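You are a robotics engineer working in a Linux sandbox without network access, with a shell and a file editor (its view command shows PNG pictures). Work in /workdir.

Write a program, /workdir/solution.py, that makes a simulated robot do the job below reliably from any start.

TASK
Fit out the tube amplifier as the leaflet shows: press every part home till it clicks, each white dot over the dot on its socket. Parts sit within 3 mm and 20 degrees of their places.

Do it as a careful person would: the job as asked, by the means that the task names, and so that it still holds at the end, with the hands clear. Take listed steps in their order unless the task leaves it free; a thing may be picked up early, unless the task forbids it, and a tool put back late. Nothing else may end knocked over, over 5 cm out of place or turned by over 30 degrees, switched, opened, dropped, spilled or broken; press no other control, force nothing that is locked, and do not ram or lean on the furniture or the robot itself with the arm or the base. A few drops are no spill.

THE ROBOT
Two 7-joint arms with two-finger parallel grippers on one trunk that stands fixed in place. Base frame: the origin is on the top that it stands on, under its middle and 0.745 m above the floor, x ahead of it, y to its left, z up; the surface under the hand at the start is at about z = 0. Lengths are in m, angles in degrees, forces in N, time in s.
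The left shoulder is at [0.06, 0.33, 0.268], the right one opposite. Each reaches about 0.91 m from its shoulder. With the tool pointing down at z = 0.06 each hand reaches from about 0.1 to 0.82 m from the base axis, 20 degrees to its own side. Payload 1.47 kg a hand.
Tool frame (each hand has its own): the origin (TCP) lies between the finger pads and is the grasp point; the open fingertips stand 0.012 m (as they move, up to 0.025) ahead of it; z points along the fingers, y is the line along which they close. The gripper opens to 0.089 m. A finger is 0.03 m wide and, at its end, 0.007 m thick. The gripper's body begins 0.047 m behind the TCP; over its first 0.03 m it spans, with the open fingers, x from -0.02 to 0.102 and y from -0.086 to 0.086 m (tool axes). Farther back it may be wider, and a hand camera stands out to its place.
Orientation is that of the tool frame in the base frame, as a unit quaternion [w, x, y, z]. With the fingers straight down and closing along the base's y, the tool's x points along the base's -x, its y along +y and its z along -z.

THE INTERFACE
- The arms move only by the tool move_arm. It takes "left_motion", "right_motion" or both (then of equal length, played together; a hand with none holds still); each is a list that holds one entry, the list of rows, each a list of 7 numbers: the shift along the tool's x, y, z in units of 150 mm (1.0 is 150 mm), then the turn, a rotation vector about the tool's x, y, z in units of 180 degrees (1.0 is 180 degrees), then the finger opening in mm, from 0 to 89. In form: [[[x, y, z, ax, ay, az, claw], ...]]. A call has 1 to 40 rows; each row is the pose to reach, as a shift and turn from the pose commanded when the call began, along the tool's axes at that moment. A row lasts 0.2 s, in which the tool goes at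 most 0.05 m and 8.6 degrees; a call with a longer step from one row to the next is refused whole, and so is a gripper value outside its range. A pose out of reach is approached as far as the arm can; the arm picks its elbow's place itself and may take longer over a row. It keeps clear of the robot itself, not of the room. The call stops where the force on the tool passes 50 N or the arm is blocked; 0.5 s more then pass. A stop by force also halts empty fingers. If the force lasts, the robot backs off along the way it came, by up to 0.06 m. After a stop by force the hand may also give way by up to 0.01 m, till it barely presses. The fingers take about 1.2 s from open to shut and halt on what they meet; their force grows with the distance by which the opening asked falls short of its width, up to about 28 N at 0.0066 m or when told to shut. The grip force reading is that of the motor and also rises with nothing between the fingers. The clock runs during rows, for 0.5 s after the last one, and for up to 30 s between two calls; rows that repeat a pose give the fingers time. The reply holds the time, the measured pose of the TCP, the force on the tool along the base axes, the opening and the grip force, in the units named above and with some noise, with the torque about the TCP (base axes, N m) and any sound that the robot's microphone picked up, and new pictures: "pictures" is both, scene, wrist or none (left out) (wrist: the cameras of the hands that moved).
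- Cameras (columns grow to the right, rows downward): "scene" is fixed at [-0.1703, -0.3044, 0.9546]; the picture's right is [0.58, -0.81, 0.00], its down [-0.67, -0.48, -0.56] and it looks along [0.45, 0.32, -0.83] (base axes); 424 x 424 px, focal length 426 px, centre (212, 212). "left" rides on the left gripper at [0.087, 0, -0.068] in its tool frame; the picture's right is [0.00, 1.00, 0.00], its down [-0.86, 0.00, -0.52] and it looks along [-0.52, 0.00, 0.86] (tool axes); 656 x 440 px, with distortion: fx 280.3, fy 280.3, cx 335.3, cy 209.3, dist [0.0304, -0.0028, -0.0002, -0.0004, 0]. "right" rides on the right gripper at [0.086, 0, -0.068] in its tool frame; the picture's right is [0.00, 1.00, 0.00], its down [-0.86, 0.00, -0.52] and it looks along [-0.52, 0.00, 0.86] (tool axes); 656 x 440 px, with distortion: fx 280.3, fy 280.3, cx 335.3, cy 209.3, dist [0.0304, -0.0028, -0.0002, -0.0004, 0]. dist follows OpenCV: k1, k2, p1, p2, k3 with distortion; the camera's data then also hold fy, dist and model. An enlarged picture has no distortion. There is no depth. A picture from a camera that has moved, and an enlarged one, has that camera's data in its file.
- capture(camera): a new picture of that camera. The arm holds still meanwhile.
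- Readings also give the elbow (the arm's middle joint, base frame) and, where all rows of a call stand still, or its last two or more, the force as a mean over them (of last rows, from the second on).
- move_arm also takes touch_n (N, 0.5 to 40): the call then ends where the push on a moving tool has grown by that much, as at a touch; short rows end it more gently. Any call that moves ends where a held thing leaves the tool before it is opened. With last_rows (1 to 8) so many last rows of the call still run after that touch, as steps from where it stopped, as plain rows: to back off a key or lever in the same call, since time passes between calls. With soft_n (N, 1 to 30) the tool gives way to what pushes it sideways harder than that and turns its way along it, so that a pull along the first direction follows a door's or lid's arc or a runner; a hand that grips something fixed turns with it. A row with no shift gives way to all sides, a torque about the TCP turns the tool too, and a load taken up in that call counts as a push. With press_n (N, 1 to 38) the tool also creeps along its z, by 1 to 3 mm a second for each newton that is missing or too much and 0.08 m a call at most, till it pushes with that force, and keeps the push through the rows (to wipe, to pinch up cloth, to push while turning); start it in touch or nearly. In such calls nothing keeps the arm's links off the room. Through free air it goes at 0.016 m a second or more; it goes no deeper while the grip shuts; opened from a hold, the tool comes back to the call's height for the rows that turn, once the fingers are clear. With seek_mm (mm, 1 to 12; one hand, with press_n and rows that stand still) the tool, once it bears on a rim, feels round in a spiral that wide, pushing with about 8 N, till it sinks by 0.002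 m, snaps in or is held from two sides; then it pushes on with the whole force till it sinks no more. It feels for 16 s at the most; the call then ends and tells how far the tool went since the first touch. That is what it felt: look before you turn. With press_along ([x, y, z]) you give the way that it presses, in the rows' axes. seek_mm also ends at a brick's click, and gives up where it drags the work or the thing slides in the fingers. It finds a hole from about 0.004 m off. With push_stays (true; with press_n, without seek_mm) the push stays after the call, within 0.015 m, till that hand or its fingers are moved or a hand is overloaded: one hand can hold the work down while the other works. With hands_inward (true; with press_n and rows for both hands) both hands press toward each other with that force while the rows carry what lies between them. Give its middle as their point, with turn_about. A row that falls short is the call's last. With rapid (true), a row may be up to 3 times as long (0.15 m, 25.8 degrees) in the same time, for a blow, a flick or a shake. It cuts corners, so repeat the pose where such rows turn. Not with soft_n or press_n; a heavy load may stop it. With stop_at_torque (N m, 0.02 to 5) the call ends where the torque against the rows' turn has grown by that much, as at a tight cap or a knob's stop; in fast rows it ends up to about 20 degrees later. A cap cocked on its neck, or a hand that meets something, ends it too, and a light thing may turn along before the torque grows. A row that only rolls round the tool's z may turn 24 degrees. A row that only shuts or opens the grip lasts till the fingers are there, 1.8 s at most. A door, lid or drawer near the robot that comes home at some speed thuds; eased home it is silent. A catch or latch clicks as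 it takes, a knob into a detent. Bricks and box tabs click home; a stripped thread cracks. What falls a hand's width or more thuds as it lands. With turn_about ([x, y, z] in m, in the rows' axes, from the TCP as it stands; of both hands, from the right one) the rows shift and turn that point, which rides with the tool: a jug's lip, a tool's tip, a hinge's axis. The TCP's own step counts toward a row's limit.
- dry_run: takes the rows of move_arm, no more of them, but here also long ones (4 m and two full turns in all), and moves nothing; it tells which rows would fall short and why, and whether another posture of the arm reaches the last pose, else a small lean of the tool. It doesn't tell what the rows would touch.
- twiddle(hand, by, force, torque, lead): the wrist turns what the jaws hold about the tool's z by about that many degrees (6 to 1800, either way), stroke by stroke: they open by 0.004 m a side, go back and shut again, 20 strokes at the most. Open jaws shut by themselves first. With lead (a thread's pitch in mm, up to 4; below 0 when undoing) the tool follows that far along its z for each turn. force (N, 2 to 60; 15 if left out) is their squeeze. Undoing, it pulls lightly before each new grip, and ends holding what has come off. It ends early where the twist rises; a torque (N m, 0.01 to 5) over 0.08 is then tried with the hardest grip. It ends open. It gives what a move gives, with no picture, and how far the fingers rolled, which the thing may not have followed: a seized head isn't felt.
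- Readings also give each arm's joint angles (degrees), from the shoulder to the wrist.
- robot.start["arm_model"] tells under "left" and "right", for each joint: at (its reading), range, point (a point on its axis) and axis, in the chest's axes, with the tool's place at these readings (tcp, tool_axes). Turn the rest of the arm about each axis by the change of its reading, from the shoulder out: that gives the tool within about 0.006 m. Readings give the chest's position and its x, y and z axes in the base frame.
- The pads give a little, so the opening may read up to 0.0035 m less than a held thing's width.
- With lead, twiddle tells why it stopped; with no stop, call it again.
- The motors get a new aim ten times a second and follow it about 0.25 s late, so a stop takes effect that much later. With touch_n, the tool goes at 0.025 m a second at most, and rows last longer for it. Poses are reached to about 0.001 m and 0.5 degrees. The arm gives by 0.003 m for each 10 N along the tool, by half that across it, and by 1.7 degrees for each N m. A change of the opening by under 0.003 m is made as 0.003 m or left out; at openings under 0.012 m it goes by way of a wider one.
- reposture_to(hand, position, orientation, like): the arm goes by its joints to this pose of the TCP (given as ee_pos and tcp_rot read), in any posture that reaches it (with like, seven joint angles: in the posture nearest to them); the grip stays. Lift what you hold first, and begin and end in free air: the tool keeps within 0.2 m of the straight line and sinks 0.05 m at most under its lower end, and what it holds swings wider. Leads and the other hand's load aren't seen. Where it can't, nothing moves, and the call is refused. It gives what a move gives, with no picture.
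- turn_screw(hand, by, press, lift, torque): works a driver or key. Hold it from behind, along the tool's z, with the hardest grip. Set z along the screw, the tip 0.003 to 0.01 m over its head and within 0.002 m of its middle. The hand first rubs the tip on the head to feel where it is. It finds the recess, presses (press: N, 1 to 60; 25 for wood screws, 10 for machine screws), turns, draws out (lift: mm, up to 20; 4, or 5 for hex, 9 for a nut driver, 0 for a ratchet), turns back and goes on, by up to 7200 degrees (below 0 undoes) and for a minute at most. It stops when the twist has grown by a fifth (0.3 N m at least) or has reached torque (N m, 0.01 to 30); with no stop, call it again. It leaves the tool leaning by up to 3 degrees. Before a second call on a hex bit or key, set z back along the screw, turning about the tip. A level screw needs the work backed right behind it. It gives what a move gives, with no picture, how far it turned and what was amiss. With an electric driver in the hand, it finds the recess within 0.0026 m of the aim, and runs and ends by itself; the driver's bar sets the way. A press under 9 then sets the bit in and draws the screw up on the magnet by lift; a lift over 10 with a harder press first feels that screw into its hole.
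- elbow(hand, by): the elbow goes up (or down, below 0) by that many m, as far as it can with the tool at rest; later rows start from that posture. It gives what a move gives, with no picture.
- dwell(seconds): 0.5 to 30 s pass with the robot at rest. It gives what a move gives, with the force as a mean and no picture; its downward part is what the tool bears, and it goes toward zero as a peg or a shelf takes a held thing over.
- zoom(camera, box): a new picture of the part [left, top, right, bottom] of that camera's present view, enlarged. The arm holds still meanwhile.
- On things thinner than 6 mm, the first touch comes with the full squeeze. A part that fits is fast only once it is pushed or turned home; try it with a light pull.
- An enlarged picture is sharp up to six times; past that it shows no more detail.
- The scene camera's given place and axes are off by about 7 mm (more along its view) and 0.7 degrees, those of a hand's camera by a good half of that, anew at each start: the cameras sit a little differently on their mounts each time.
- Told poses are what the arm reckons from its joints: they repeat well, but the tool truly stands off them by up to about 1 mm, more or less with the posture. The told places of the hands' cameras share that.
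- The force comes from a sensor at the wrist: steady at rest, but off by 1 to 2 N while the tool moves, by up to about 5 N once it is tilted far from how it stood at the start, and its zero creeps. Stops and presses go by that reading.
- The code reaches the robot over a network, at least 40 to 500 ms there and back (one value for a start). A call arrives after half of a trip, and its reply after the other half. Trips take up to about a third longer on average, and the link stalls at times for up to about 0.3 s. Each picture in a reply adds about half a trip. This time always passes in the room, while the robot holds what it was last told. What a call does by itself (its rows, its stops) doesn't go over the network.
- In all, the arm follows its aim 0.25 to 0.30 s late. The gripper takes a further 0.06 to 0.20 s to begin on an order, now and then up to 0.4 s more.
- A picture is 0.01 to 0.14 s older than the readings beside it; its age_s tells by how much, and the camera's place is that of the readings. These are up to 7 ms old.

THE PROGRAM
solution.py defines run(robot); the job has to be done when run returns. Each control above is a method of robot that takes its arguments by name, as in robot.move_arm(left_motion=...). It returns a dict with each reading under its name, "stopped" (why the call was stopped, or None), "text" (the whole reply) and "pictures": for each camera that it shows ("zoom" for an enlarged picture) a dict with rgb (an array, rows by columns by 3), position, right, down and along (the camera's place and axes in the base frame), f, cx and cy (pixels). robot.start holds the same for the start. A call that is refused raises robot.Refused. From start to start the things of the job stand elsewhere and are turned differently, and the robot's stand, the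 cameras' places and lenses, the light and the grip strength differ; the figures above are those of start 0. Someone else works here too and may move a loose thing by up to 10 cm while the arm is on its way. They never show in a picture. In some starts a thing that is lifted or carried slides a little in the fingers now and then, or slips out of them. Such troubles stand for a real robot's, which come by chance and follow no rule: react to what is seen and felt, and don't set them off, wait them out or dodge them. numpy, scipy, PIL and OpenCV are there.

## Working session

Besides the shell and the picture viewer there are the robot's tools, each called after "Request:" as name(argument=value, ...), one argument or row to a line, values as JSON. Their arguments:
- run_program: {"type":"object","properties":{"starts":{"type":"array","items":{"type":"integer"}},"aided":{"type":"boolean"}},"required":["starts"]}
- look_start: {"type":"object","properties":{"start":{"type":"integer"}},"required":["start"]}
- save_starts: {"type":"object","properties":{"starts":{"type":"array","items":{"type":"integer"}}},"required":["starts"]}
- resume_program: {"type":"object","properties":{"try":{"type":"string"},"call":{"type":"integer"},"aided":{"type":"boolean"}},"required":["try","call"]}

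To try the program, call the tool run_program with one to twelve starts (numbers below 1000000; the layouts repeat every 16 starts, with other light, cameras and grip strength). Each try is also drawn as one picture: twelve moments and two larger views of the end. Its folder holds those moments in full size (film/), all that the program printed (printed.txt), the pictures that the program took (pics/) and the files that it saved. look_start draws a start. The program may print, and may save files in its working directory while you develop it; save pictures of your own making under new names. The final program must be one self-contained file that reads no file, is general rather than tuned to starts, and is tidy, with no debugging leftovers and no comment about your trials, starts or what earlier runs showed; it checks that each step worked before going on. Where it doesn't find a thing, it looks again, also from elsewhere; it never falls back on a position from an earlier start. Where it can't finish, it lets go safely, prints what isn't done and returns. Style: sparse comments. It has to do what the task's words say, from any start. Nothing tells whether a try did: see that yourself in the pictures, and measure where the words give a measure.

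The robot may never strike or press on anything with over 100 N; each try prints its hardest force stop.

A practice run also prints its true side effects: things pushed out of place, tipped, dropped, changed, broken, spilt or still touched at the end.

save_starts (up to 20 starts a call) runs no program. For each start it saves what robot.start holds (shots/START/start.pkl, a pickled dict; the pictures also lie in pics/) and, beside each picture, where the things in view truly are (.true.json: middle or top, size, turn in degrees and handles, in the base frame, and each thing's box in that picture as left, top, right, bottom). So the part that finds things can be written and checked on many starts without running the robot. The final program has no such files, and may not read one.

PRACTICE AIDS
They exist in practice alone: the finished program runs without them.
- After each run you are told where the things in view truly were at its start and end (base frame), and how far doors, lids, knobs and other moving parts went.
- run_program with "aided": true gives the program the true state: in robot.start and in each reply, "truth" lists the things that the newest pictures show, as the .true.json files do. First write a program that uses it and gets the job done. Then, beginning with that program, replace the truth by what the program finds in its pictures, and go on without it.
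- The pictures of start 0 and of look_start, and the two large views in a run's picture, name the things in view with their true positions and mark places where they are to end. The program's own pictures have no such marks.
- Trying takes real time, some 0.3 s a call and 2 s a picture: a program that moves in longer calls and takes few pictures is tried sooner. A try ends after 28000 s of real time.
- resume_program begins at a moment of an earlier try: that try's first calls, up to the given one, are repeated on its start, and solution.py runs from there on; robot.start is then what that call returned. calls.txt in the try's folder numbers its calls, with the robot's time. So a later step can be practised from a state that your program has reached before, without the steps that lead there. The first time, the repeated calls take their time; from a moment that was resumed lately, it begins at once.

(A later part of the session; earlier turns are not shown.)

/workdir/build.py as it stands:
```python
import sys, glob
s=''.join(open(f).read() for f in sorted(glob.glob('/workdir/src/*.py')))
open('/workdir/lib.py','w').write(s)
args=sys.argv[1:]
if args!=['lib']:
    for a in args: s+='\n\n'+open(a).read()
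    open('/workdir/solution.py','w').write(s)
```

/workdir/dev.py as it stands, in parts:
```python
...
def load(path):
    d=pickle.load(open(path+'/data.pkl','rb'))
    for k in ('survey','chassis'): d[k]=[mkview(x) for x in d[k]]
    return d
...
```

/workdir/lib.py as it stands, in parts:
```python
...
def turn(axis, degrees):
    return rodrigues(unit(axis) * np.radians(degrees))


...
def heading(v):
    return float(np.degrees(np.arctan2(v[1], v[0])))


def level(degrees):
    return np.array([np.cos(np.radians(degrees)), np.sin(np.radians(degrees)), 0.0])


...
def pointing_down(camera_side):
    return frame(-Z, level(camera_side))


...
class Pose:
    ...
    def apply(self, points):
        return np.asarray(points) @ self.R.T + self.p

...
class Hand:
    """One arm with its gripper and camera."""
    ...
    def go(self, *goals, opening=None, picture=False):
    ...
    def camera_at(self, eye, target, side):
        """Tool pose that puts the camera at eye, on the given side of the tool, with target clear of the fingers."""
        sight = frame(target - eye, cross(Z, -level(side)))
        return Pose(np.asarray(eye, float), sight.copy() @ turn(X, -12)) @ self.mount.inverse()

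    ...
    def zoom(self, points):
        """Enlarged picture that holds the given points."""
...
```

```bash
cd /workdir && df -h . | tail -1
cat > exp/collect2.py <<'E'
def pack(v,tag=''):
    d={k:x for k,x in v.__dict__.items() if k not in('rgb','cache')}
    return d|{'told':(v.told.p,v.told.R),'pose':None,'tool':(v.tool.p,v.tool.R),'tag':tag,'jpg':cv2.imencode('.jpg',v.rgb,[1,96,cv2.IMWRITE_JPEG_SAMPLING_FACTOR,cv2.IMWRITE_JPEG_SAMPLING_FACTOR_444])[1]}
def run(robot):
    L,R=Hand(robot,'left'),Hand(robot,'right')
    rng=np.random.default_rng()
    out={'truth':list(robot.start['truth']),'survey':[],'chassis':[],'close':[]}
    ch=[t for t in robot.start['truth'] if t['name'].endswith('chassis')][0]
    def merge(h):
        for t in h.reply['truth']:
            if not any(t['name']==o['name'] and np.linalg.norm(np.subtract(t['centre'],o['centre']))<.004 for o in out['truth']): out['truth'].append(t)
    def look(h,x,y,z=0.34):
        e=np.array([x,y,z])+rng.uniform(-.025,.025,3)
        try:
            out['survey'].append(pack(h.go(h.camera_at(e,e-Z,rng.uniform(-20,20)),picture=True))); merge(h)
        except Setback as s: print(h.name,x,y,s)
    C=Pose(np.array([*ch['centre'][:2],0]),turn(Z,ch['yaw']))
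    def chassis(h):
        mid=C.apply([0,-.02,0.05])
        rad=heading(mid-h.shoulder)
        for d,z,off in [(0,0.30,0.0),(90,0.26,0.06),(-90,0.26,0.06)]:
            e=np.array([mid[0],mid[1],z])+off*level(rad+d)
            try:
                h.go(h.camera_at(e,mid,rad+d))
                out['chassis'].append(pack(h.zoom(C.apply([[x,y,0.05] for x in(-.13,.13) for y in (-.1,.08)]))))
            except Setback as s: print(h.name,d,s)
    def close(h):
        ps=[t for t in out['truth'] if max(t['size'])<.12 and (t['centre'][1]-C.p[1])*h.side>0 and t['centre'][0]<.47]
        ps=[ps[i] for i in rng.permutation(len(ps))[:6]]
        for t in sorted(ps,key=lambda t:t['centre'][1]*h.side):
            c=np.array(t['centre']); side=heading(c-h.shoulder)+rng.uniform(-80,80)
            e=c*[1,1,0]+rng.uniform(0,.1)*level(side)+Z*rng.uniform(.24,.27); e[0]=min(e[0],.47)
            try:
                out['close'].append(pack(h.go(h.camera_at(e,c,side),picture=True))); merge(h)
                out['close'].append(pack(h.zoom(c+np.array([[x,y,0] for x in(-.07,.07) for y in (-.07,.07)]))))
            except Setback as s: print(h.name,'close',s)
    R.go(Pose(np.array([0.30,-0.42,0.32]),pointing_down(90)))
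    L.go(Pose(np.array([0.30,0.30,0.32]),pointing_down(-90)))
    for x,y in [(.26,.15),(.46,.18),(.52,.42),(.52,.62),(.28,.60),(.30,.38)]: look(L,x,y)
    L.go(Pose(np.array([0.30,0.30,0.30]),pointing_down(0)))
    chassis(L); close(L)
    L.go(Pose(np.array([0.30,0.42,0.32]),pointing_down(0)))
    for x,y in [(.28,-.38),(.52,-.36),(.46,-.14),(.26,-.12)]: look(R,x,y)
    chassis(R); close(R)
    pickle.dump(out,open('data.pkl','wb'))
E
python3 build.py exp/common.py exp/collect2.py
```

```text
/dev/vda        252G  2.1G   80G   3% /
```

Request:
run_program(
  starts=[32,33,34,35,36,37,38,39],
  aided=true,
)

```text
start 32: the program ran to its end; ended at 136 s after 52 calls; force stops 0; side effects: none; picture: runs/015_start32/film.png
truly, at the start (base frame, m): tube amplifier chassis middle [0.297, 0.16, 0.059], turned 177.0 degrees; black power tube middle [0.42, 0.554, 0.06], turned -82.0 degrees; black power tube middle [0.37, 0.578, 0.024], turned 15.0 degrees; black power tube middle [0.42, 0.422, 0.06], turned -60.0 degrees; black power tube middle [0.262, 0.341, 0.026], turned -132.0 degrees; brown rectifier tube middle [0.266, 0.47, 0.029], turned 137.0 degrees; blue capacitor middle [0.275, 0.557, 0.026], turned 54.0 degrees; blue capacitor middle [0.36, 0.291, 0.016], turned -73.0 degrees; small radio tube middle [0.347, -0.285, 0.02], turned -171.0 degrees; tube shield middle [0.331, -0.049, 0.024], turned -7.0 degrees; small radio tube middle [0.367, -0.119, 0.021], turned 121.0 degrees; tube shield middle [0.464, -0.132, 0.024], turned 8.0 degrees; small radio tube middle [0.285, -0.13, 0.021], turned 150.0 degrees; tube shield middle [0.572, -0.269, 0.014], turned 2.0 degrees; amplifier knob middle [0.22, -0.156, 0.019], turned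 -129.0 degrees; amplifier knob middle [0.271, -0.028, 0.019], turned -24.0 degrees
truly, at the end (base frame, m): tube amplifier chassis middle [0.297, 0.16, 0.059], turned 177.0 degrees; black power tube middle [0.42, 0.554, 0.06], turned -82.0 degrees; black power tube middle [0.37, 0.578, 0.024], turned 15.0 degrees; black power tube middle [0.42, 0.422, 0.06], turned -60.0 degrees; black power tube middle [0.262, 0.341, 0.026], turned -132.0 degrees; brown rectifier tube middle [0.266, 0.47, 0.029], turned 137.0 degrees; blue capacitor middle [0.275, 0.557, 0.026], turned 54.0 degrees; blue capacitor middle [0.36, 0.291, 0.016], turned -73.0 degrees; small radio tube middle [0.347, -0.285, 0.02], turned -171.0 degrees; tube shield middle [0.331, -0.049, 0.024], turned -7.0 degrees; small radio tube middle [0.367, -0.119, 0.021], turned 121.0 degrees; tube shield middle [0.464, -0.132, 0.024], turned 8.0 degrees; small radio tube middle [0.285, -0.13, 0.021], turned 150.0 degrees; tube shield middle [0.572, -0.269, 0.014], turned 2.0 degrees; amplifier knob middle [0.22, -0.156, 0.019], turned -129.0 degrees; amplifier knob middle [0.271, -0.028, 0.019], turned -24.0 degrees

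start 33: the program ran to its end; ended at 118 s after 50 calls; force stops 0; side effects: none; picture: runs/015_start33/film.png
truly, at the start (base frame, m): tube amplifier chassis middle [0.282, 0.137, 0.059], turned -91.0 degrees; black power tube middle [0.577, 0.525, 0.016], turned -179.0 degrees; black power tube middle [0.42, 0.488, 0.06], turned -115.0 degrees; black power tube middle [0.417, 0.38, 0.037], turned 90.0 degrees; black power tube middle [0.501, 0.392, 0.017], turned -23.0 degrees; brown rectifier tube middle [0.295, 0.356, 0.029], turned 11.0 degrees; blue capacitor middle [0.335, 0.535, 0.048], turned -68.0 degrees; blue capacitor middle [0.289, 0.521, 0.026], turned 20.0 degrees; small radio tube middle [0.306, -0.19, 0.021], turned -176.0 degrees; tube shield middle [0.569, -0.201, 0.014], turned 179.0 degrees; small radio tube middle [0.459, -0.003, 0.011], turned -1.0 degrees; tube shield middle [0.347, -0.109, 0.024], turned -55.0 degrees; small radio tube middle [0.39, -0.118, 0.021], turned 180.0 degrees; tube shield middle [0.344, -0.26, 0.024], turned -56.0 degrees; amplifier knob middle [0.227, -0.135, 0.019], turned -179.0 degrees; amplifier knob middle [0.276, -0.126, 0.019], turned 169.0 degrees
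truly, at the end (base frame, m): tube amplifier chassis middle [0.282, 0.137, 0.059], turned -91.0 degrees; black power tube middle [0.42, 0.488, 0.06], turned -115.0 degrees; black power tube middle [0.417, 0.38, 0.037], turned 90.0 degrees; black power tube middle [0.501, 0.392, 0.017], turned -23.0 degrees; brown rectifier tube middle [0.295, 0.356, 0.029], turned 11.0 degrees; blue capacitor middle [0.335, 0.535, 0.048], turned -68.0 degrees; blue capacitor middle [0.289, 0.521, 0.026], turned 20.0 degrees; small radio tube middle [0.306, -0.19, 0.021], turned -176.0 degrees; tube shield middle [0.569, -0.201, 0.014], turned 179.0 degrees; tube shield middle [0.347, -0.109, 0.024], turned -55.0 degrees; tube shield middle [0.344, -0.26, 0.024], turned -56.0 degrees; amplifier knob middle [0.227, -0.135, 0.019], turned -179.0 degrees; amplifier knob middle [0.276, -0.126, 0.019], turned 169.0 degrees; amplifier knob middle [0.185, -0.283, 0.014], turned 148.0 degrees; pilot lamp jewel middle [0.172, 0.508, 0.009], turned -54.0 degrees; second tube amplifier parts board middle [0.335, -0.155, 0.011], turned -90.0 degrees

start 34: the program ran to its end; ended at 98 s after 50 calls; force stops 0; side effects: none; picture: runs/015_start34/film.png
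truly, at the start (base frame, m): tube amplifier chassis middle [0.315, -0.05, 0.059], turned -90.0 degrees; black power tube middle [0.416, 0.376, 0.06], turned -80.0 degrees; black power tube middle [0.414, 0.257, 0.036], turned 95.0 degrees; black power tube middle [0.322, 0.148, 0.026], turned 90.0 degrees; black power tube middle [0.28, 0.224, 0.026], turned -167.0 degrees; brown rectifier tube middle [0.524, 0.283, 0.019], turned -18.0 degrees; blue capacitor middle [0.549, 0.186, 0.017], turned 141.0 degrees; blue capacitor middle [0.267, 0.344, 0.027], turned 118.0 degrees; small radio tube middle [0.456, -0.297, 0.02], turned -151.0 degrees; tube shield middle [0.289, -0.229, 0.024], turned 108.0 degrees; small radio tube middle [0.422, -0.23, 0.02], turned -127.0 degrees; tube shield middle [0.293, -0.304, 0.024], turned 98.0 degrees; small radio tube middle [0.466, -0.247, 0.02], turned 33.0 degrees; tube shield middle [0.335, -0.356, 0.024], turned 104.0 degrees; amplifier knob middle [0.198, -0.245, 0.019], turned -147.0 degrees; amplifier knob middle [0.229, -0.317, 0.019], turned -21.0 degrees
truly, at the end (base frame, m): tube amplifier chassis middle [0.315, -0.05, 0.059], turned -90.0 degrees; black power tube middle [0.416, 0.376, 0.06], turned -80.0 degrees; black power tube middle [0.414, 0.257, 0.036], turned 95.0 degrees; black power tube middle [0.322, 0.148, 0.026], turned 90.0 degrees; black power tube middle [0.28, 0.224, 0.026], turned -167.0 degrees; brown rectifier tube middle [0.524, 0.283, 0.019], turned -18.0 degrees; blue capacitor middle [0.549, 0.186, 0.017], turned 141.0 degrees; blue capacitor middle [0.267, 0.344, 0.027], turned 118.0 degrees; small radio tube middle [0.456, -0.297, 0.02], turned -151.0 degrees; tube shield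 middle [0.289, -0.229, 0.024], turned 108.0 degrees; small radio tube middle [0.422, -0.23, 0.02], turned -127.0 degrees; tube shield middle [0.293, -0.304, 0.024], turned 98.0 degrees; small radio tube middle [0.466, -0.247, 0.02], turned 33.0 degrees; tube shield middle [0.335, -0.356, 0.024], turned 104.0 degrees; amplifier knob middle [0.198, -0.245, 0.019], turned -147.0 degrees; amplifier knob middle [0.229, -0.317, 0.019], turned -21.0 degrees

start 35: the program ran to its end; ended at 112 s after 52 calls; force stops 0; side effects: none; picture: runs/015_start35/film.png
truly, at the start (base frame, m): tube amplifier chassis middle [0.309, 0.107, 0.059], turned 8.0 degrees; black power tube middle [0.457, 0.534, 0.025], turned 142.0 degrees; black power tube middle [0.469, 0.44, 0.025], turned 144.0 degrees; black power tube middle [0.42, 0.372, 0.06], turned -60.0 degrees; black power tube middle [0.416, 0.304, 0.037], turned -86.0 degrees; brown rectifier tube middle [0.287, 0.419, 0.029], turned -29.0 degrees; blue capacitor middle [0.377, 0.433, 0.027], turned 174.0 degrees; blue capacitor middle [0.293, 0.289, 0.027], turned 56.0 degrees; small radio tube middle [0.319, -0.316, 0.021], turned 69.0 degrees; tube shield middle [0.396, -0.062, 0.019], turned -149.0 degrees; small radio tube middle [0.484, -0.145, 0.017], turned 39.0 degrees; tube shield middle [0.299, -0.213, 0.024], turned -67.0 degrees; small radio tube middle [0.317, -0.272, 0.021], turned 128.0 degrees; tube shield middle [0.364, -0.25, 0.024], turned 172.0 degrees; amplifier knob middle [0.176, -0.189, 0.009], turned -145.0 degrees; amplifier knob middle [0.216, -0.072, 0.012], turned 0.0 degrees
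truly, at the end (base frame, m): tube amplifier chassis middle [0.309, 0.107, 0.059], turned 8.0 degrees; black power tube middle [0.457, 0.534, 0.025], turned 142.0 degrees; black power tube middle [0.469, 0.44, 0.025], turned 144.0 degrees; black power tube middle [0.42, 0.372, 0.06], turned -60.0 degrees; black power tube middle [0.416, 0.304, 0.037], turned -86.0 degrees; brown rectifier tube middle [0.287, 0.419, 0.029], turned -29.0 degrees; blue capacitor middle [0.377, 0.433, 0.027], turned 174.0 degrees; blue capacitor middle [0.293, 0.289, 0.027], turned 56.0 degrees; small radio tube middle [0.319, -0.316, 0.021], turned 69.0 degrees; small radio tube middle [0.484, -0.145, 0.017], turned 39.0 degrees; tube shield middle [0.299, -0.213, 0.024], turned -67.0 degrees; small radio tube middle [0.317, -0.272, 0.021], turned 128.0 degrees; tube shield middle [0.364, -0.25, 0.024], turned 172.0 degrees; amplifier knob middle [0.176, -0.189, 0.009], turned -145.0 degrees; amplifier knob middle [0.216, -0.072, 0.012], turned 0.0 degrees; amplifier knob middle [0.188, -0.266, 0.014], turned -81.0 degrees

start 36: the program ran to its end; ended at 116 s after 52 calls; force stops 0; side effects: none; picture: runs/015_start36/film.png
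truly, at the start (base frame, m): tube amplifier chassis middle [0.21, 0.125, 0.059], turned -174.0 degrees; black power tube middle [0.411, 0.505, 0.026], turned -177.0 degrees; black power tube middle [0.365, 0.433, 0.06], turned -117.0 degrees; black power tube middle [0.502, 0.42, 0.016], turned -168.0 degrees; black power tube middle [0.36, 0.301, 0.06], turned -98.0 degrees; brown rectifier tube middle [0.231, 0.431, 0.029], turned -159.0 degrees; blue capacitor middle [0.306, 0.632, 0.017], turned -101.0 degrees; blue capacitor middle [0.224, 0.332, 0.027], turned 164.0 degrees; small radio tube middle [0.419, -0.138, 0.02], turned -180.0 degrees; tube shield middle [0.244, -0.179, 0.024], turned -162.0 degrees; small radio tube middle [0.292, 0.01, 0.01], turned 95.0 degrees; tube shield middle [0.321, -0.302, 0.024], turned -38.0 degrees; small radio tube middle [0.31, -0.204, 0.02], turned 167.0 degrees; tube shield middle [0.249, -0.333, 0.024], turned 22.0 degrees; amplifier knob middle [0.128, -0.11, 0.012], turned 109.0 degrees; amplifier knob middle [0.175, -0.205, 0.019], turned 177.0 degrees
truly, at the end (base frame, m): tube amplifier chassis middle [0.21, 0.125, 0.059], turned -174.0 degrees; black power tube middle [0.411, 0.505, 0.026], turned -177.0 degrees; black power tube middle [0.365, 0.433, 0.06], turned -117.0 degrees; black power tube middle [0.502, 0.42, 0.016], turned -168.0 degrees; black power tube middle [0.36, 0.301, 0.06], turned -98.0 degrees; brown rectifier tube middle [0.231, 0.431, 0.029], turned -159.0 degrees; blue capacitor middle [0.306, 0.632, 0.017], turned -101.0 degrees; blue capacitor middle [0.224, 0.332, 0.027], turned 164.0 degrees; small radio tube middle [0.419, -0.138, 0.02], turned -180.0 degrees; tube shield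 middle [0.244, -0.179, 0.024], turned -162.0 degrees; small radio tube middle [0.292, 0.01, 0.01], turned 95.0 degrees; tube shield middle [0.321, -0.302, 0.024], turned -38.0 degrees; small radio tube middle [0.31, -0.204, 0.02], turned 167.0 degrees; tube shield middle [0.249, -0.333, 0.024], turned 22.0 degrees; amplifier knob middle [0.128, -0.11, 0.012], turned 109.0 degrees; amplifier knob middle [0.175, -0.205, 0.019], turned 177.0 degrees

start 37: the program ran to its end; ended at 112 s after 51 calls; force stops 0; side effects: none; picture: runs/015_start37/film.png
truly, at the start (base frame, m): tube amplifier chassis middle [0.295, 0.149, 0.059], turned -92.0 degrees; black power tube middle [0.505, 0.511, 0.017], turned -99.0 degrees; black power tube middle [0.572, 0.417, 0.016], turned -10.0 degrees; black power tube middle [0.31, 0.326, 0.026], turned 86.0 degrees; black power tube middle [0.33, 0.453, 0.036], turned 83.0 degrees; brown rectifier tube middle [0.254, 0.401, 0.029], turned 167.0 degrees; blue capacitor middle [0.239, 0.554, 0.027], turned 173.0 degrees; blue capacitor middle [0.462, 0.247, 0.016], turned 114.0 degrees; small radio tube middle [0.54, -0.162, 0.011], turned -172.0 degrees; tube shield middle [0.358, -0.034, 0.024], turned 61.0 degrees; small radio tube middle [0.292, -0.131, 0.021], turned 122.0 degrees; tube shield middle [0.477, -0.112, 0.023], turned 69.0 degrees; small radio tube middle [0.456, -0.063, 0.02], turned -8.0 degrees; tube shield middle [0.377, -0.109, 0.024], turned 14.0 degrees; amplifier knob middle [0.248, -0.03, 0.019], turned -109.0 degrees; amplifier knob middle [0.152, -0.081, 0.009], turned 97.0 degrees
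truly, at the end (base frame, m): tube amplifier chassis middle [0.295, 0.149, 0.059], turned -92.0 degrees; black power tube middle [0.505, 0.511, 0.017], turned -99.0 degrees; black power tube middle [0.572, 0.417, 0.016], turned -10.0 degrees; black power tube middle [0.31, 0.326, 0.026], turned 86.0 degrees; black power tube middle [0.33, 0.453, 0.036], turned 83.0 degrees; brown rectifier tube middle [0.254, 0.401, 0.029], turned 167.0 degrees; blue capacitor middle [0.239, 0.554, 0.027], turned 173.0 degrees; blue capacitor middle [0.462, 0.247, 0.016], turned 114.0 degrees; tube shield middle [0.358, -0.034, 0.024], turned 61.0 degrees; small radio tube middle [0.292, -0.131, 0.021], turned 122.0 degrees; tube shield middle [0.477, -0.112, 0.023], turned 69.0 degrees; small radio tube middle [0.456, -0.063, 0.02], turned -8.0 degrees; tube shield middle [0.377, -0.109, 0.024], turned 14.0 degrees; amplifier knob middle [0.248, -0.03, 0.019], turned -109.0 degrees; amplifier knob middle [0.152, -0.081, 0.009], turned 97.0 degrees; amplifier knob middle [0.231, -0.191, 0.019], turned 76.0 degrees

start 38: the program ran to its end; ended at 100 s after 48 calls; force stops 0; side effects: none; picture: runs/015_start38/film.png
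truly, at the start (base frame, m): tube amplifier chassis middle [0.283, 0.053, 0.059], turned -92.0 degrees; black power tube middle [0.367, 0.46, 0.06], turned -85.0 degrees; black power tube middle [0.556, 0.287, 0.016], turned -15.0 degrees; black power tube middle [0.318, 0.294, 0.058], turned -47.0 degrees; black power tube middle [0.459, 0.17, 0.016], turned -88.0 degrees; brown rectifier tube middle [0.493, 0.427, 0.019], turned 155.0 degrees; blue capacitor middle [0.281, 0.445, 0.048], turned -71.0 degrees; blue capacitor middle [0.509, 0.316, 0.016], turned -42.0 degrees; small radio tube middle [0.36, -0.112, 0.017], turned 54.0 degrees; tube shield middle [0.46, -0.222, 0.024], turned -5.0 degrees; small radio tube middle [0.49, -0.31, 0.015], turned -45.0 degrees; tube shield middle [0.378, -0.278, 0.024], turned 12.0 degrees; small radio tube middle [0.469, -0.154, 0.02], turned 80.0 degrees; tube shield middle [0.31, -0.31, 0.024], turned -4.0 degrees; amplifier knob middle [0.237, -0.141, 0.019], turned 31.0 degrees; pilot lamp jewel middle [0.193, 0.333, 0.019], turned -16.0 degrees
truly, at the end (base frame, m): tube amplifier chassis middle [0.283, 0.053, 0.059], turned -92.0 degrees; black power tube middle [0.367, 0.46, 0.06], turned -85.0 degrees; black power tube middle [0.556, 0.287, 0.016], turned -15.0 degrees; black power tube middle [0.318, 0.294, 0.058], turned -47.0 degrees; black power tube middle [0.459, 0.17, 0.016], turned -88.0 degrees; brown rectifier tube middle [0.493, 0.427, 0.019], turned 155.0 degrees; blue capacitor middle [0.281, 0.445, 0.048], turned -71.0 degrees; blue capacitor middle [0.509, 0.316, 0.016], turned -42.0 degrees; small radio tube middle [0.36, -0.112, 0.017], turned 54.0 degrees; small radio tube middle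 [0.49, -0.31, 0.015], turned -45.0 degrees; tube shield middle [0.378, -0.278, 0.024], turned 12.0 degrees; small radio tube middle [0.469, -0.154, 0.02], turned 80.0 degrees; tube shield middle [0.31, -0.31, 0.024], turned -4.0 degrees; amplifier knob middle [0.237, -0.141, 0.019], turned 31.0 degrees; amplifier knob middle [0.162, -0.256, 0.009], turned -44.0 degrees; amplifier knob middle [0.203, -0.338, 0.019], turned -7.0 degrees
left close the left hand stopped short: None
right close the right hand cannot reach its goal

start 39: the program ran to its end; ended at 101 s after 51 calls; force stops 0; side effects: none; picture: runs/015_start39/film.png
truly, at the start (base frame, m): tube amplifier chassis middle [0.238, 0.006, 0.059], turned -90.0 degrees; black power tube middle [0.528, 0.298, 0.016], turned -1.0 degrees; black power tube middle [0.245, 0.348, 0.026], turned -5.0 degrees; black power tube middle [0.33, 0.238, 0.026], turned -6.0 degrees; black power tube middle [0.222, 0.42, 0.026], turned 111.0 degrees; brown rectifier tube middle [0.362, 0.519, 0.019], turned -124.0 degrees; blue capacitor middle [0.439, 0.393, 0.024], turned 1.0 degrees; blue capacitor middle [0.269, 0.178, 0.027], turned 92.0 degrees; small radio tube middle [0.294, -0.162, 0.017], turned 122.0 degrees; tube shield middle [0.474, -0.306, 0.014], turned -11.0 degrees; small radio tube middle [0.349, -0.158, 0.016], turned 49.0 degrees; tube shield middle [0.439, -0.414, 0.021], turned -1.0 degrees; small radio tube middle [0.251, -0.282, 0.02], turned -169.0 degrees; tube shield middle [0.281, -0.341, 0.024], turned -177.0 degrees; amplifier knob middle [0.22, -0.226, 0.019], turned 139.0 degrees; amplifier knob middle [0.174, -0.233, 0.019], turned -72.0 degrees
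truly, at the end (base frame, m): tube amplifier chassis middle [0.238, 0.006, 0.059], turned -90.0 degrees; black power tube middle [0.528, 0.298, 0.016], turned -1.0 degrees; black power tube middle [0.245, 0.348, 0.026], turned -5.0 degrees; black power tube middle [0.33, 0.238, 0.026], turned -6.0 degrees; black power tube middle [0.222, 0.42, 0.026], turned 111.0 degrees; brown rectifier tube middle [0.362, 0.519, 0.019], turned -124.0 degrees; blue capacitor middle [0.439, 0.393, 0.024], turned 1.0 degrees; blue capacitor middle [0.269, 0.178, 0.027], turned 92.0 degrees; small radio tube middle [0.294, -0.162, 0.017], turned 122.0 degrees; tube shield middle [0.474, -0.306, 0.014], turned -11.0 degrees; small radio tube middle [0.349, -0.158, 0.016], turned 49.0 degrees; tube shield middle [0.439, -0.414, 0.021], turned -1.0 degrees; small radio tube middle [0.251, -0.282, 0.02], turned -169.0 degrees; tube shield middle [0.281, -0.341, 0.024], turned -177.0 degrees; amplifier knob middle [0.22, -0.226, 0.019], turned 139.0 degrees; amplifier knob middle [0.174, -0.233, 0.019], turned -72.0 degrees
right close the right hand stopped short: None
```

Request:
run_program(
  starts=[40,41,42,43,44,45,46,47],
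  aided=true,
)

```text
start 40: the program ran to its end; ended at 127 s after 50 calls; force stops 0; side effects: none; picture: runs/016_start40/film.png
truly, at the start (base frame, m): tube amplifier chassis middle [0.206, -0.033, 0.059], turned 180.0 degrees; black power tube middle [0.224, 0.184, 0.026], turned 52.0 degrees; black power tube middle [0.369, 0.317, 0.037], turned -96.0 degrees; black power tube middle [0.224, 0.09, 0.016], turned -92.0 degrees; black power tube middle [0.366, 0.157, 0.06], turned -98.0 degrees; brown rectifier tube middle [0.18, 0.268, 0.029], turned -89.0 degrees; blue capacitor middle [0.228, 0.375, 0.027], turned -109.0 degrees; blue capacitor middle [0.387, 0.066, 0.017], turned -99.0 degrees; small radio tube middle [0.34, -0.351, 0.021], turned -1.0 degrees; tube shield middle [0.416, -0.465, 0.024], turned 108.0 degrees; tube shield middle [0.185, -0.173, 0.014], turned -32.0 degrees; small radio tube middle [0.253, -0.341, 0.02], turned -22.0 degrees; tube shield middle [0.249, -0.455, 0.024], turned -114.0 degrees; amplifier knob middle [0.178, -0.291, 0.019], turned -113.0 degrees; amplifier knob middle [0.18, -0.345, 0.019], turned -176.0 degrees; amplifier knob middle [0.172, -0.469, 0.019], turned 34.0 degrees
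truly, at the end (base frame, m): tube amplifier chassis middle [0.206, -0.033, 0.059], turned 180.0 degrees; black power tube middle [0.224, 0.184, 0.026], turned 52.0 degrees; black power tube middle [0.369, 0.317, 0.037], turned -96.0 degrees; black power tube middle [0.224, 0.09, 0.016], turned -92.0 degrees; black power tube middle [0.366, 0.157, 0.06], turned -98.0 degrees; brown rectifier tube middle [0.18, 0.268, 0.029], turned -89.0 degrees; blue capacitor middle [0.228, 0.375, 0.027], turned -109.0 degrees; blue capacitor middle [0.387, 0.066, 0.017], turned -99.0 degrees; small radio tube middle [0.34, -0.351, 0.021], turned -1.0 degrees; tube shield middle [0.416, -0.465, 0.024], turned 108.0 degrees; small radio tube middle [0.273, -0.159, 0.011], turned -56.0 degrees; tube shield middle [0.185, -0.173, 0.014], turned -32.0 degrees; small radio tube middle [0.253, -0.341, 0.02], turned -22.0 degrees; tube shield middle [0.249, -0.455, 0.024], turned -114.0 degrees; amplifier knob middle [0.178, -0.291, 0.019], turned -113.0 degrees; amplifier knob middle [0.18, -0.345, 0.019], turned -176.0 degrees
left close the left hand stopped short: None
left close the left hand stopped short: None
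right close the right hand stopped short: None
right close the right hand stopped short: None

start 41: the program ran to its end; ended at 117 s after 50 calls; force stops 0; side effects: none; picture: runs/016_start41/film.png
truly, at the start (base frame, m): tube amplifier chassis middle [0.315, 0.15, 0.059], turned -90.0 degrees; black power tube middle [0.399, 0.699, 0.016], turned 62.0 degrees; black power tube middle [0.561, 0.637, 0.016], turned -150.0 degrees; black power tube middle [0.58, 0.547, 0.016], turned 35.0 degrees; black power tube middle [0.448, 0.28, 0.015], turned -133.0 degrees; brown rectifier tube middle [0.274, 0.489, 0.029], turned -60.0 degrees; blue capacitor middle [0.277, 0.577, 0.027], turned 63.0 degrees; blue capacitor middle [0.38, 0.372, 0.027], turned 20.0 degrees; small radio tube middle [0.457, -0.063, 0.021], turned 174.0 degrees; tube shield middle [0.467, -0.161, 0.024], turned -19.0 degrees; small radio tube middle [0.512, -0.294, 0.011], turned 149.0 degrees; tube shield middle [0.371, -0.143, 0.024], turned -145.0 degrees; small radio tube middle [0.389, -0.274, 0.02], turned -154.0 degrees; tube shield middle [0.366, -0.215, 0.024], turned -122.0 degrees; amplifier knob middle [0.192, -0.013, 0.012], turned 9.0 degrees; amplifier knob middle [0.277, -0.123, 0.019], turned 120.0 degrees
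truly, at the end (base frame, m): tube amplifier chassis middle [0.315, 0.15, 0.059], turned -90.0 degrees; black power tube middle [0.399, 0.699, 0.016], turned 62.0 degrees; black power tube middle [0.561, 0.637, 0.016], turned -150.0 degrees; black power tube middle [0.58, 0.547, 0.016], turned 35.0 degrees; black power tube middle [0.448, 0.28, 0.015], turned -133.0 degrees; brown rectifier tube middle [0.274, 0.489, 0.029], turned -60.0 degrees; blue capacitor middle [0.277, 0.577, 0.027], turned 63.0 degrees; blue capacitor middle [0.38, 0.372, 0.027], turned 20.0 degrees; small radio tube middle [0.457, -0.063, 0.021], turned 174.0 degrees; tube shield middle [0.467, -0.161, 0.024], turned -19.0 degrees; small radio tube middle [0.512, -0.294, 0.011], turned 149.0 degrees; tube shield middle [0.371, -0.143, 0.024], turned -145.0 degrees; small radio tube middle [0.389, -0.274, 0.02], turned -154.0 degrees; tube shield middle [0.366, -0.215, 0.024], turned -122.0 degrees; amplifier knob middle [0.192, -0.013, 0.012], turned 9.0 degrees; amplifier knob middle [0.277, -0.123, 0.019], turned 120.0 degrees

start 42: the program ran to its end; ended at 108 s after 49 calls; force stops 0; side effects: none; picture: runs/016_start42/film.png
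truly, at the start (base frame, m): tube amplifier chassis middle [0.251, -0.005, 0.059], turned -92.0 degrees; black power tube middle [0.325, 0.218, 0.025], turned -177.0 degrees; black power tube middle [0.537, 0.299, 0.016], turned 15.0 degrees; black power tube middle [0.503, 0.497, 0.016], turned -141.0 degrees; black power tube middle [0.461, 0.231, 0.02], turned 84.0 degrees; brown rectifier tube middle [0.225, 0.347, 0.029], turned 161.0 degrees; blue capacitor middle [0.236, 0.593, 0.017], turned -85.0 degrees; blue capacitor middle [0.328, 0.343, 0.026], turned 5.0 degrees; small radio tube middle [0.335, -0.187, 0.02], turned 116.0 degrees; tube shield middle [0.227, -0.246, 0.024], turned -157.0 degrees; small radio tube middle [0.4, -0.391, 0.02], turned 178.0 degrees; small radio tube middle [0.41, -0.318, 0.02], turned -162.0 degrees; tube shield middle [0.31, -0.254, 0.024], turned -135.0 degrees; amplifier knob middle [0.167, -0.247, 0.019], turned -132.0 degrees; tube amplifier leaflet middle [0.545, 0.0, 0.133], turned -90.0 degrees; second tube amplifier parts board middle [0.285, -0.305, 0.011], turned -90.0 degrees
truly, at the end (base frame, m): tube amplifier chassis middle [0.251, -0.005, 0.059], turned -92.0 degrees; black power tube middle [0.325, 0.218, 0.025], turned -177.0 degrees; black power tube middle [0.537, 0.299, 0.016], turned 15.0 degrees; black power tube middle [0.503, 0.497, 0.016], turned -141.0 degrees; black power tube middle [0.461, 0.231, 0.02], turned 84.0 degrees; brown rectifier tube middle [0.225, 0.347, 0.029], turned 161.0 degrees; blue capacitor middle [0.236, 0.593, 0.017], turned -85.0 degrees; blue capacitor middle [0.328, 0.343, 0.026], turned 5.0 degrees; small radio tube middle [0.335, -0.187, 0.02], turned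 116.0 degrees; tube shield middle [0.227, -0.246, 0.024], turned -157.0 degrees; small radio tube middle [0.4, -0.391, 0.02], turned 178.0 degrees; tube shield middle [0.264, -0.416, 0.024], turned 4.0 degrees; small radio tube middle [0.41, -0.318, 0.02], turned -162.0 degrees; tube shield middle [0.31, -0.254, 0.024], turned -135.0 degrees; amplifier knob middle [0.167, -0.247, 0.019], turned -132.0 degrees; amplifier knob middle [0.23, -0.184, 0.019], turned 130.0 degrees
left close the left hand cannot reach its goal
left close the left hand stopped short: None
right close the right hand stopped short: None

start 43: the program ran to its end; ended at 108 s after 53 calls; force stops 0; side effects: none; picture: runs/016_start43/film.png
truly, at the start (base frame, m): tube amplifier chassis middle [0.236, 0.108, 0.059], turned 2.0 degrees; black power tube middle [0.244, 0.365, 0.025], turned 2.0 degrees; black power tube middle [0.228, 0.455, 0.026], turned 152.0 degrees; black power tube middle [0.37, 0.372, 0.06], turned -60.0 degrees; black power tube middle [0.414, 0.237, 0.015], turned -45.0 degrees; brown rectifier tube middle [0.488, 0.489, 0.019], turned 136.0 degrees; blue capacitor middle [0.328, 0.5, 0.027], turned -2.0 degrees; blue capacitor middle [0.324, 0.404, 0.026], turned -179.0 degrees; small radio tube middle [0.407, -0.25, 0.02], turned -11.0 degrees; tube shield middle [0.297, -0.221, 0.024], turned -1.0 degrees; small radio tube middle [0.327, -0.28, 0.02], turned 149.0 degrees; tube shield middle [0.334, -0.066, 0.024], turned -6.0 degrees; small radio tube middle [0.451, -0.163, 0.01], turned 4.0 degrees; tube shield middle [0.226, -0.176, 0.024], turned -167.0 degrees; amplifier knob middle [0.172, -0.176, 0.019], turned 37.0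 degrees; amplifier knob middle [0.164, -0.088, 0.019], turned -102.0 degrees
truly, at the end (base frame, m): tube amplifier chassis middle [0.236, 0.108, 0.059], turned 2.0 degrees; black power tube middle [0.244, 0.365, 0.025], turned 2.0 degrees; black power tube middle [0.228, 0.455, 0.026], turned 152.0 degrees; black power tube middle [0.37, 0.372, 0.06], turned -60.0 degrees; black power tube middle [0.414, 0.237, 0.015], turned -45.0 degrees; brown rectifier tube middle [0.488, 0.489, 0.019], turned 136.0 degrees; blue capacitor middle [0.328, 0.5, 0.027], turned -2.0 degrees; blue capacitor middle [0.324, 0.404, 0.026], turned -179.0 degrees; small radio tube middle [0.407, -0.25, 0.02], turned -11.0 degrees; tube shield middle [0.297, -0.221, 0.024], turned -1.0 degrees; small radio tube middle [0.327, -0.28, 0.02], turned 149.0 degrees; tube shield middle [0.334, -0.066, 0.024], turned -6.0 degrees; small radio tube middle [0.451, -0.163, 0.01], turned 4.0 degrees; tube shield middle [0.226, -0.176, 0.024], turned -167.0 degrees; amplifier knob middle [0.172, -0.176, 0.019], turned 37.0 degrees; amplifier knob middle [0.164, -0.088, 0.019], turned -102.0 degrees

start 44: the program ran to its end; ended at 101 s after 48 calls; force stops 0; side effects: none; picture: runs/016_start44/film.png
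truly, at the start (base frame, m): tube amplifier chassis middle [0.265, 0.1, 0.059], turned -90.0 degrees; black power tube middle [0.482, 0.474, 0.016], turned 132.0 degrees; black power tube middle [0.515, 0.412, 0.016], turned 177.0 degrees; black power tube middle [0.243, 0.273, 0.026], turned 10.0 degrees; black power tube middle [0.428, 0.237, 0.016], turned -22.0 degrees; brown rectifier tube middle [0.187, 0.39, 0.029], turned -86.0 degrees; blue capacitor middle [0.23, 0.452, 0.026], turned -169.0 degrees; blue capacitor middle [0.352, 0.358, 0.038], turned -98.0 degrees; small radio tube middle [0.397, -0.325, 0.02], turned 142.0 degrees; tube shield middle [0.242, -0.13, 0.024], turned 154.0 degrees; small radio tube middle [0.249, -0.074, 0.02], turned -134.0 degrees; tube shield middle [0.333, -0.071, 0.024], turned 20.0 degrees; small radio tube middle [0.237, -0.202, 0.021], turned -96.0 degrees; tube shield middle [0.314, -0.118, 0.024], turned 73.0 degrees; amplifier knob middle [0.12, -0.137, 0.009], turned -5.0 degrees; amplifier knob middle [0.193, -0.078, 0.019], turned 75.0 degrees
truly, at the end (base frame, m): tube amplifier chassis middle [0.265, 0.1, 0.059], turned -90.0 degrees; black power tube middle [0.482, 0.474, 0.016], turned 132.0 degrees; black power tube middle [0.515, 0.412, 0.016], turned 177.0 degrees; black power tube middle [0.243, 0.273, 0.026], turned 10.0 degrees; black power tube middle [0.428, 0.237, 0.016], turned -22.0 degrees; brown rectifier tube middle [0.187, 0.39, 0.029], turned -86.0 degrees; blue capacitor middle [0.23, 0.452, 0.026], turned -169.0 degrees; blue capacitor middle [0.352, 0.358, 0.038], turned -98.0 degrees; small radio tube middle [0.397, -0.325, 0.02], turned 142.0 degrees; tube shield middle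 [0.242, -0.13, 0.024], turned 154.0 degrees; small radio tube middle [0.249, -0.074, 0.02], turned -134.0 degrees; tube shield middle [0.333, -0.071, 0.024], turned 20.0 degrees; small radio tube middle [0.237, -0.202, 0.021], turned -96.0 degrees; tube shield middle [0.314, -0.118, 0.024], turned 73.0 degrees; amplifier knob middle [0.12, -0.137, 0.009], turned -5.0 degrees; amplifier knob middle [0.193, -0.078, 0.019], turned 75.0 degrees
left close the left hand cannot reach its goal

start 45: the program ran to its end; ended at 121 s after 52 calls; force stops 0; side effects: none; picture: runs/016_start45/film.png
truly, at the start (base frame, m): tube amplifier chassis middle [0.332, 0.12, 0.059], turned 175.0 degrees; black power tube middle [0.42, 0.504, 0.06], turned -82.0 degrees; black power tube middle [0.578, 0.433, 0.016], turned 146.0 degrees; black power tube middle [0.388, 0.257, 0.022], turned 16.0 degrees; black power tube middle [0.42, 0.306, 0.06], turned -96.0 degrees; brown rectifier tube middle [0.338, 0.375, 0.04], turned 115.0 degrees; blue capacitor middle [0.33, 0.535, 0.027], turned -102.0 degrees; blue capacitor middle [0.286, 0.288, 0.026], turned 40.0 degrees; small radio tube middle [0.378, -0.159, 0.02], turned -145.0 degrees; tube shield middle [0.333, -0.329, 0.024], turned 87.0 degrees; small radio tube middle [0.367, -0.067, 0.017], turned 58.0 degrees; tube shield middle [0.452, -0.287, 0.024], turned -177.0 degrees; small radio tube middle [0.38, -0.311, 0.02], turned 175.0 degrees; tube shield middle [0.319, -0.19, 0.024], turned -140.0 degrees; amplifier knob middle [0.211, -0.11, 0.019], turned 37.0 degrees; amplifier knob middle [0.216, -0.169, 0.019], turned -22.0 degrees
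truly, at the end (base frame, m): tube amplifier chassis middle [0.332, 0.12, 0.059], turned 175.0 degrees; black power tube middle [0.42, 0.504, 0.06], turned -82.0 degrees; black power tube middle [0.578, 0.433, 0.016], turned 146.0 degrees; black power tube middle [0.388, 0.257, 0.022], turned 16.0 degrees; black power tube middle [0.42, 0.306, 0.06], turned -96.0 degrees; brown rectifier tube middle [0.338, 0.375, 0.04], turned 115.0 degrees; blue capacitor middle [0.33, 0.535, 0.027], turned -102.0 degrees; blue capacitor middle [0.286, 0.288, 0.026], turned 40.0 degrees; small radio tube middle [0.378, -0.159, 0.02], turned -145.0 degrees; tube shield middle [0.333, -0.329, 0.024], turned 87.0 degrees; small radio tube middle [0.367, -0.067, 0.017], turned 58.0 degrees; tube shield middle [0.452, -0.287, 0.024], turned -177.0 degrees; small radio tube middle [0.38, -0.311, 0.02], turned 175.0 degrees; tube shield middle [0.319, -0.19, 0.024], turned -140.0 degrees; amplifier knob middle [0.211, -0.11, 0.019], turned 37.0 degrees; amplifier knob middle [0.216, -0.169, 0.019], turned -22.0 degrees

start 46: the program ran to its end; ended at 92 s after 50 calls; force stops 0; side effects: none; picture: runs/016_start46/film.png
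truly, at the start (base frame, m): tube amplifier chassis middle [0.321, 0.044, 0.059], turned 2.0 degrees; black power tube middle [0.578, 0.445, 0.016], turned -1.0 degrees; black power tube middle [0.382, 0.389, 0.026], turned 30.0 degrees; black power tube middle [0.548, 0.285, 0.016], turned 164.0 degrees; black power tube middle [0.268, 0.466, 0.025], turned -167.0 degrees; brown rectifier tube middle [0.287, 0.264, 0.029], turned 10.0 degrees; blue capacitor middle [0.331, 0.483, 0.026], turned -84.0 degrees; blue capacitor middle [0.343, 0.167, 0.016], turned 92.0 degrees; small radio tube middle [0.335, -0.083, 0.011], turned 79.0 degrees; tube shield middle [0.313, -0.166, 0.024], turned -2.0 degrees; small radio tube middle [0.373, -0.285, 0.021], turned -5.0 degrees; tube shield middle [0.426, -0.128, 0.024], turned -110.0 degrees; small radio tube middle [0.366, -0.219, 0.021], turned 174.0 degrees; tube shield middle [0.473, -0.283, 0.024], turned -45.0 degrees; amplifier knob middle [0.221, -0.185, 0.019], turned -161.0 degrees; amplifier knob middle [0.156, -0.2, 0.009], turned -85.0 degrees
truly, at the end (base frame, m): tube amplifier chassis middle [0.321, 0.044, 0.059], turned 2.0 degrees; black power tube middle [0.578, 0.445, 0.016], turned -1.0 degrees; black power tube middle [0.382, 0.389, 0.026], turned 30.0 degrees; black power tube middle [0.548, 0.285, 0.016], turned 164.0 degrees; black power tube middle [0.268, 0.466, 0.025], turned -167.0 degrees; brown rectifier tube middle [0.287, 0.264, 0.029], turned 10.0 degrees; blue capacitor middle [0.331, 0.483, 0.026], turned -84.0 degrees; blue capacitor middle [0.343, 0.167, 0.016], turned 92.0 degrees; small radio tube middle [0.335, -0.083, 0.011], turned 79.0 degrees; tube shield middle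 [0.313, -0.166, 0.024], turned -2.0 degrees; small radio tube middle [0.373, -0.285, 0.021], turned -5.0 degrees; tube shield middle [0.426, -0.128, 0.024], turned -110.0 degrees; small radio tube middle [0.366, -0.219, 0.021], turned 174.0 degrees; tube shield middle [0.473, -0.283, 0.024], turned -45.0 degrees; amplifier knob middle [0.221, -0.185, 0.019], turned -161.0 degrees; amplifier knob middle [0.156, -0.2, 0.009], turned -85.0 degrees

start 47: the program ran to its end; ended at 114 s after 48 calls; force stops 0; side effects: none; picture: runs/016_start47/film.png
truly, at the start (base frame, m): tube amplifier chassis middle [0.254, -0.048, 0.059], turned -156.0 degrees; black power tube middle [0.564, 0.234, 0.016], turned -10.0 degrees; black power tube middle [0.379, 0.238, 0.025], turned -3.0 degrees; black power tube middle [0.567, 0.36, 0.016], turned -136.0 degrees; black power tube middle [0.281, 0.274, 0.025], turned -22.0 degrees; brown rectifier tube middle [0.389, 0.518, 0.019], turned 89.0 degrees; blue capacitor middle [0.274, 0.366, 0.026], turned 168.0 degrees; blue capacitor middle [0.276, 0.209, 0.026], turned -78.0 degrees; small radio tube middle [0.336, -0.32, 0.021], turned -95.0 degrees; tube shield middle [0.307, -0.262, 0.024], turned -62.0 degrees; small radio tube middle [0.468, -0.408, 0.02], turned -179.0 degrees; tube shield middle [0.541, -0.293, 0.014], turned -171.0 degrees; small radio tube middle [0.378, -0.193, 0.011], turned -82.0 degrees; tube shield middle [0.363, -0.448, 0.024], turned -176.0 degrees; amplifier knob middle [0.255, -0.325, 0.019], turned 66.0 degrees; amplifier knob middle [0.183, -0.284, 0.013], turned 116.0 degrees
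truly, at the end (base frame, m): tube amplifier chassis middle [0.254, -0.048, 0.059], turned -156.0 degrees; black power tube middle [0.564, 0.234, 0.016], turned -10.0 degrees; black power tube middle [0.379, 0.238, 0.025], turned -3.0 degrees; black power tube middle [0.567, 0.36, 0.016], turned -136.0 degrees; black power tube middle [0.281, 0.274, 0.025], turned -22.0 degrees; brown rectifier tube middle [0.389, 0.518, 0.019], turned 89.0 degrees; blue capacitor middle [0.274, 0.366, 0.026], turned 168.0 degrees; blue capacitor middle [0.276, 0.209, 0.026], turned -78.0 degrees; small radio tube middle [0.336, -0.32, 0.021], turned -95.0 degrees; tube shield middle [0.307, -0.262, 0.024], turned -62.0 degrees; small radio tube middle [0.468, -0.408, 0.02], turned -179.0 degrees; tube shield middle [0.541, -0.293, 0.014], turned -171.0 degrees; small radio tube middle [0.378, -0.193, 0.011], turned -82.0 degrees; tube shield middle [0.363, -0.448, 0.024], turned -176.0 degrees; amplifier knob middle [0.255, -0.325, 0.019], turned 66.0 degrees; amplifier knob middle [0.183, -0.284, 0.013], turned 116.0 degrees
right close the right hand cannot reach its goal
right close the right hand stopped short: None
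```

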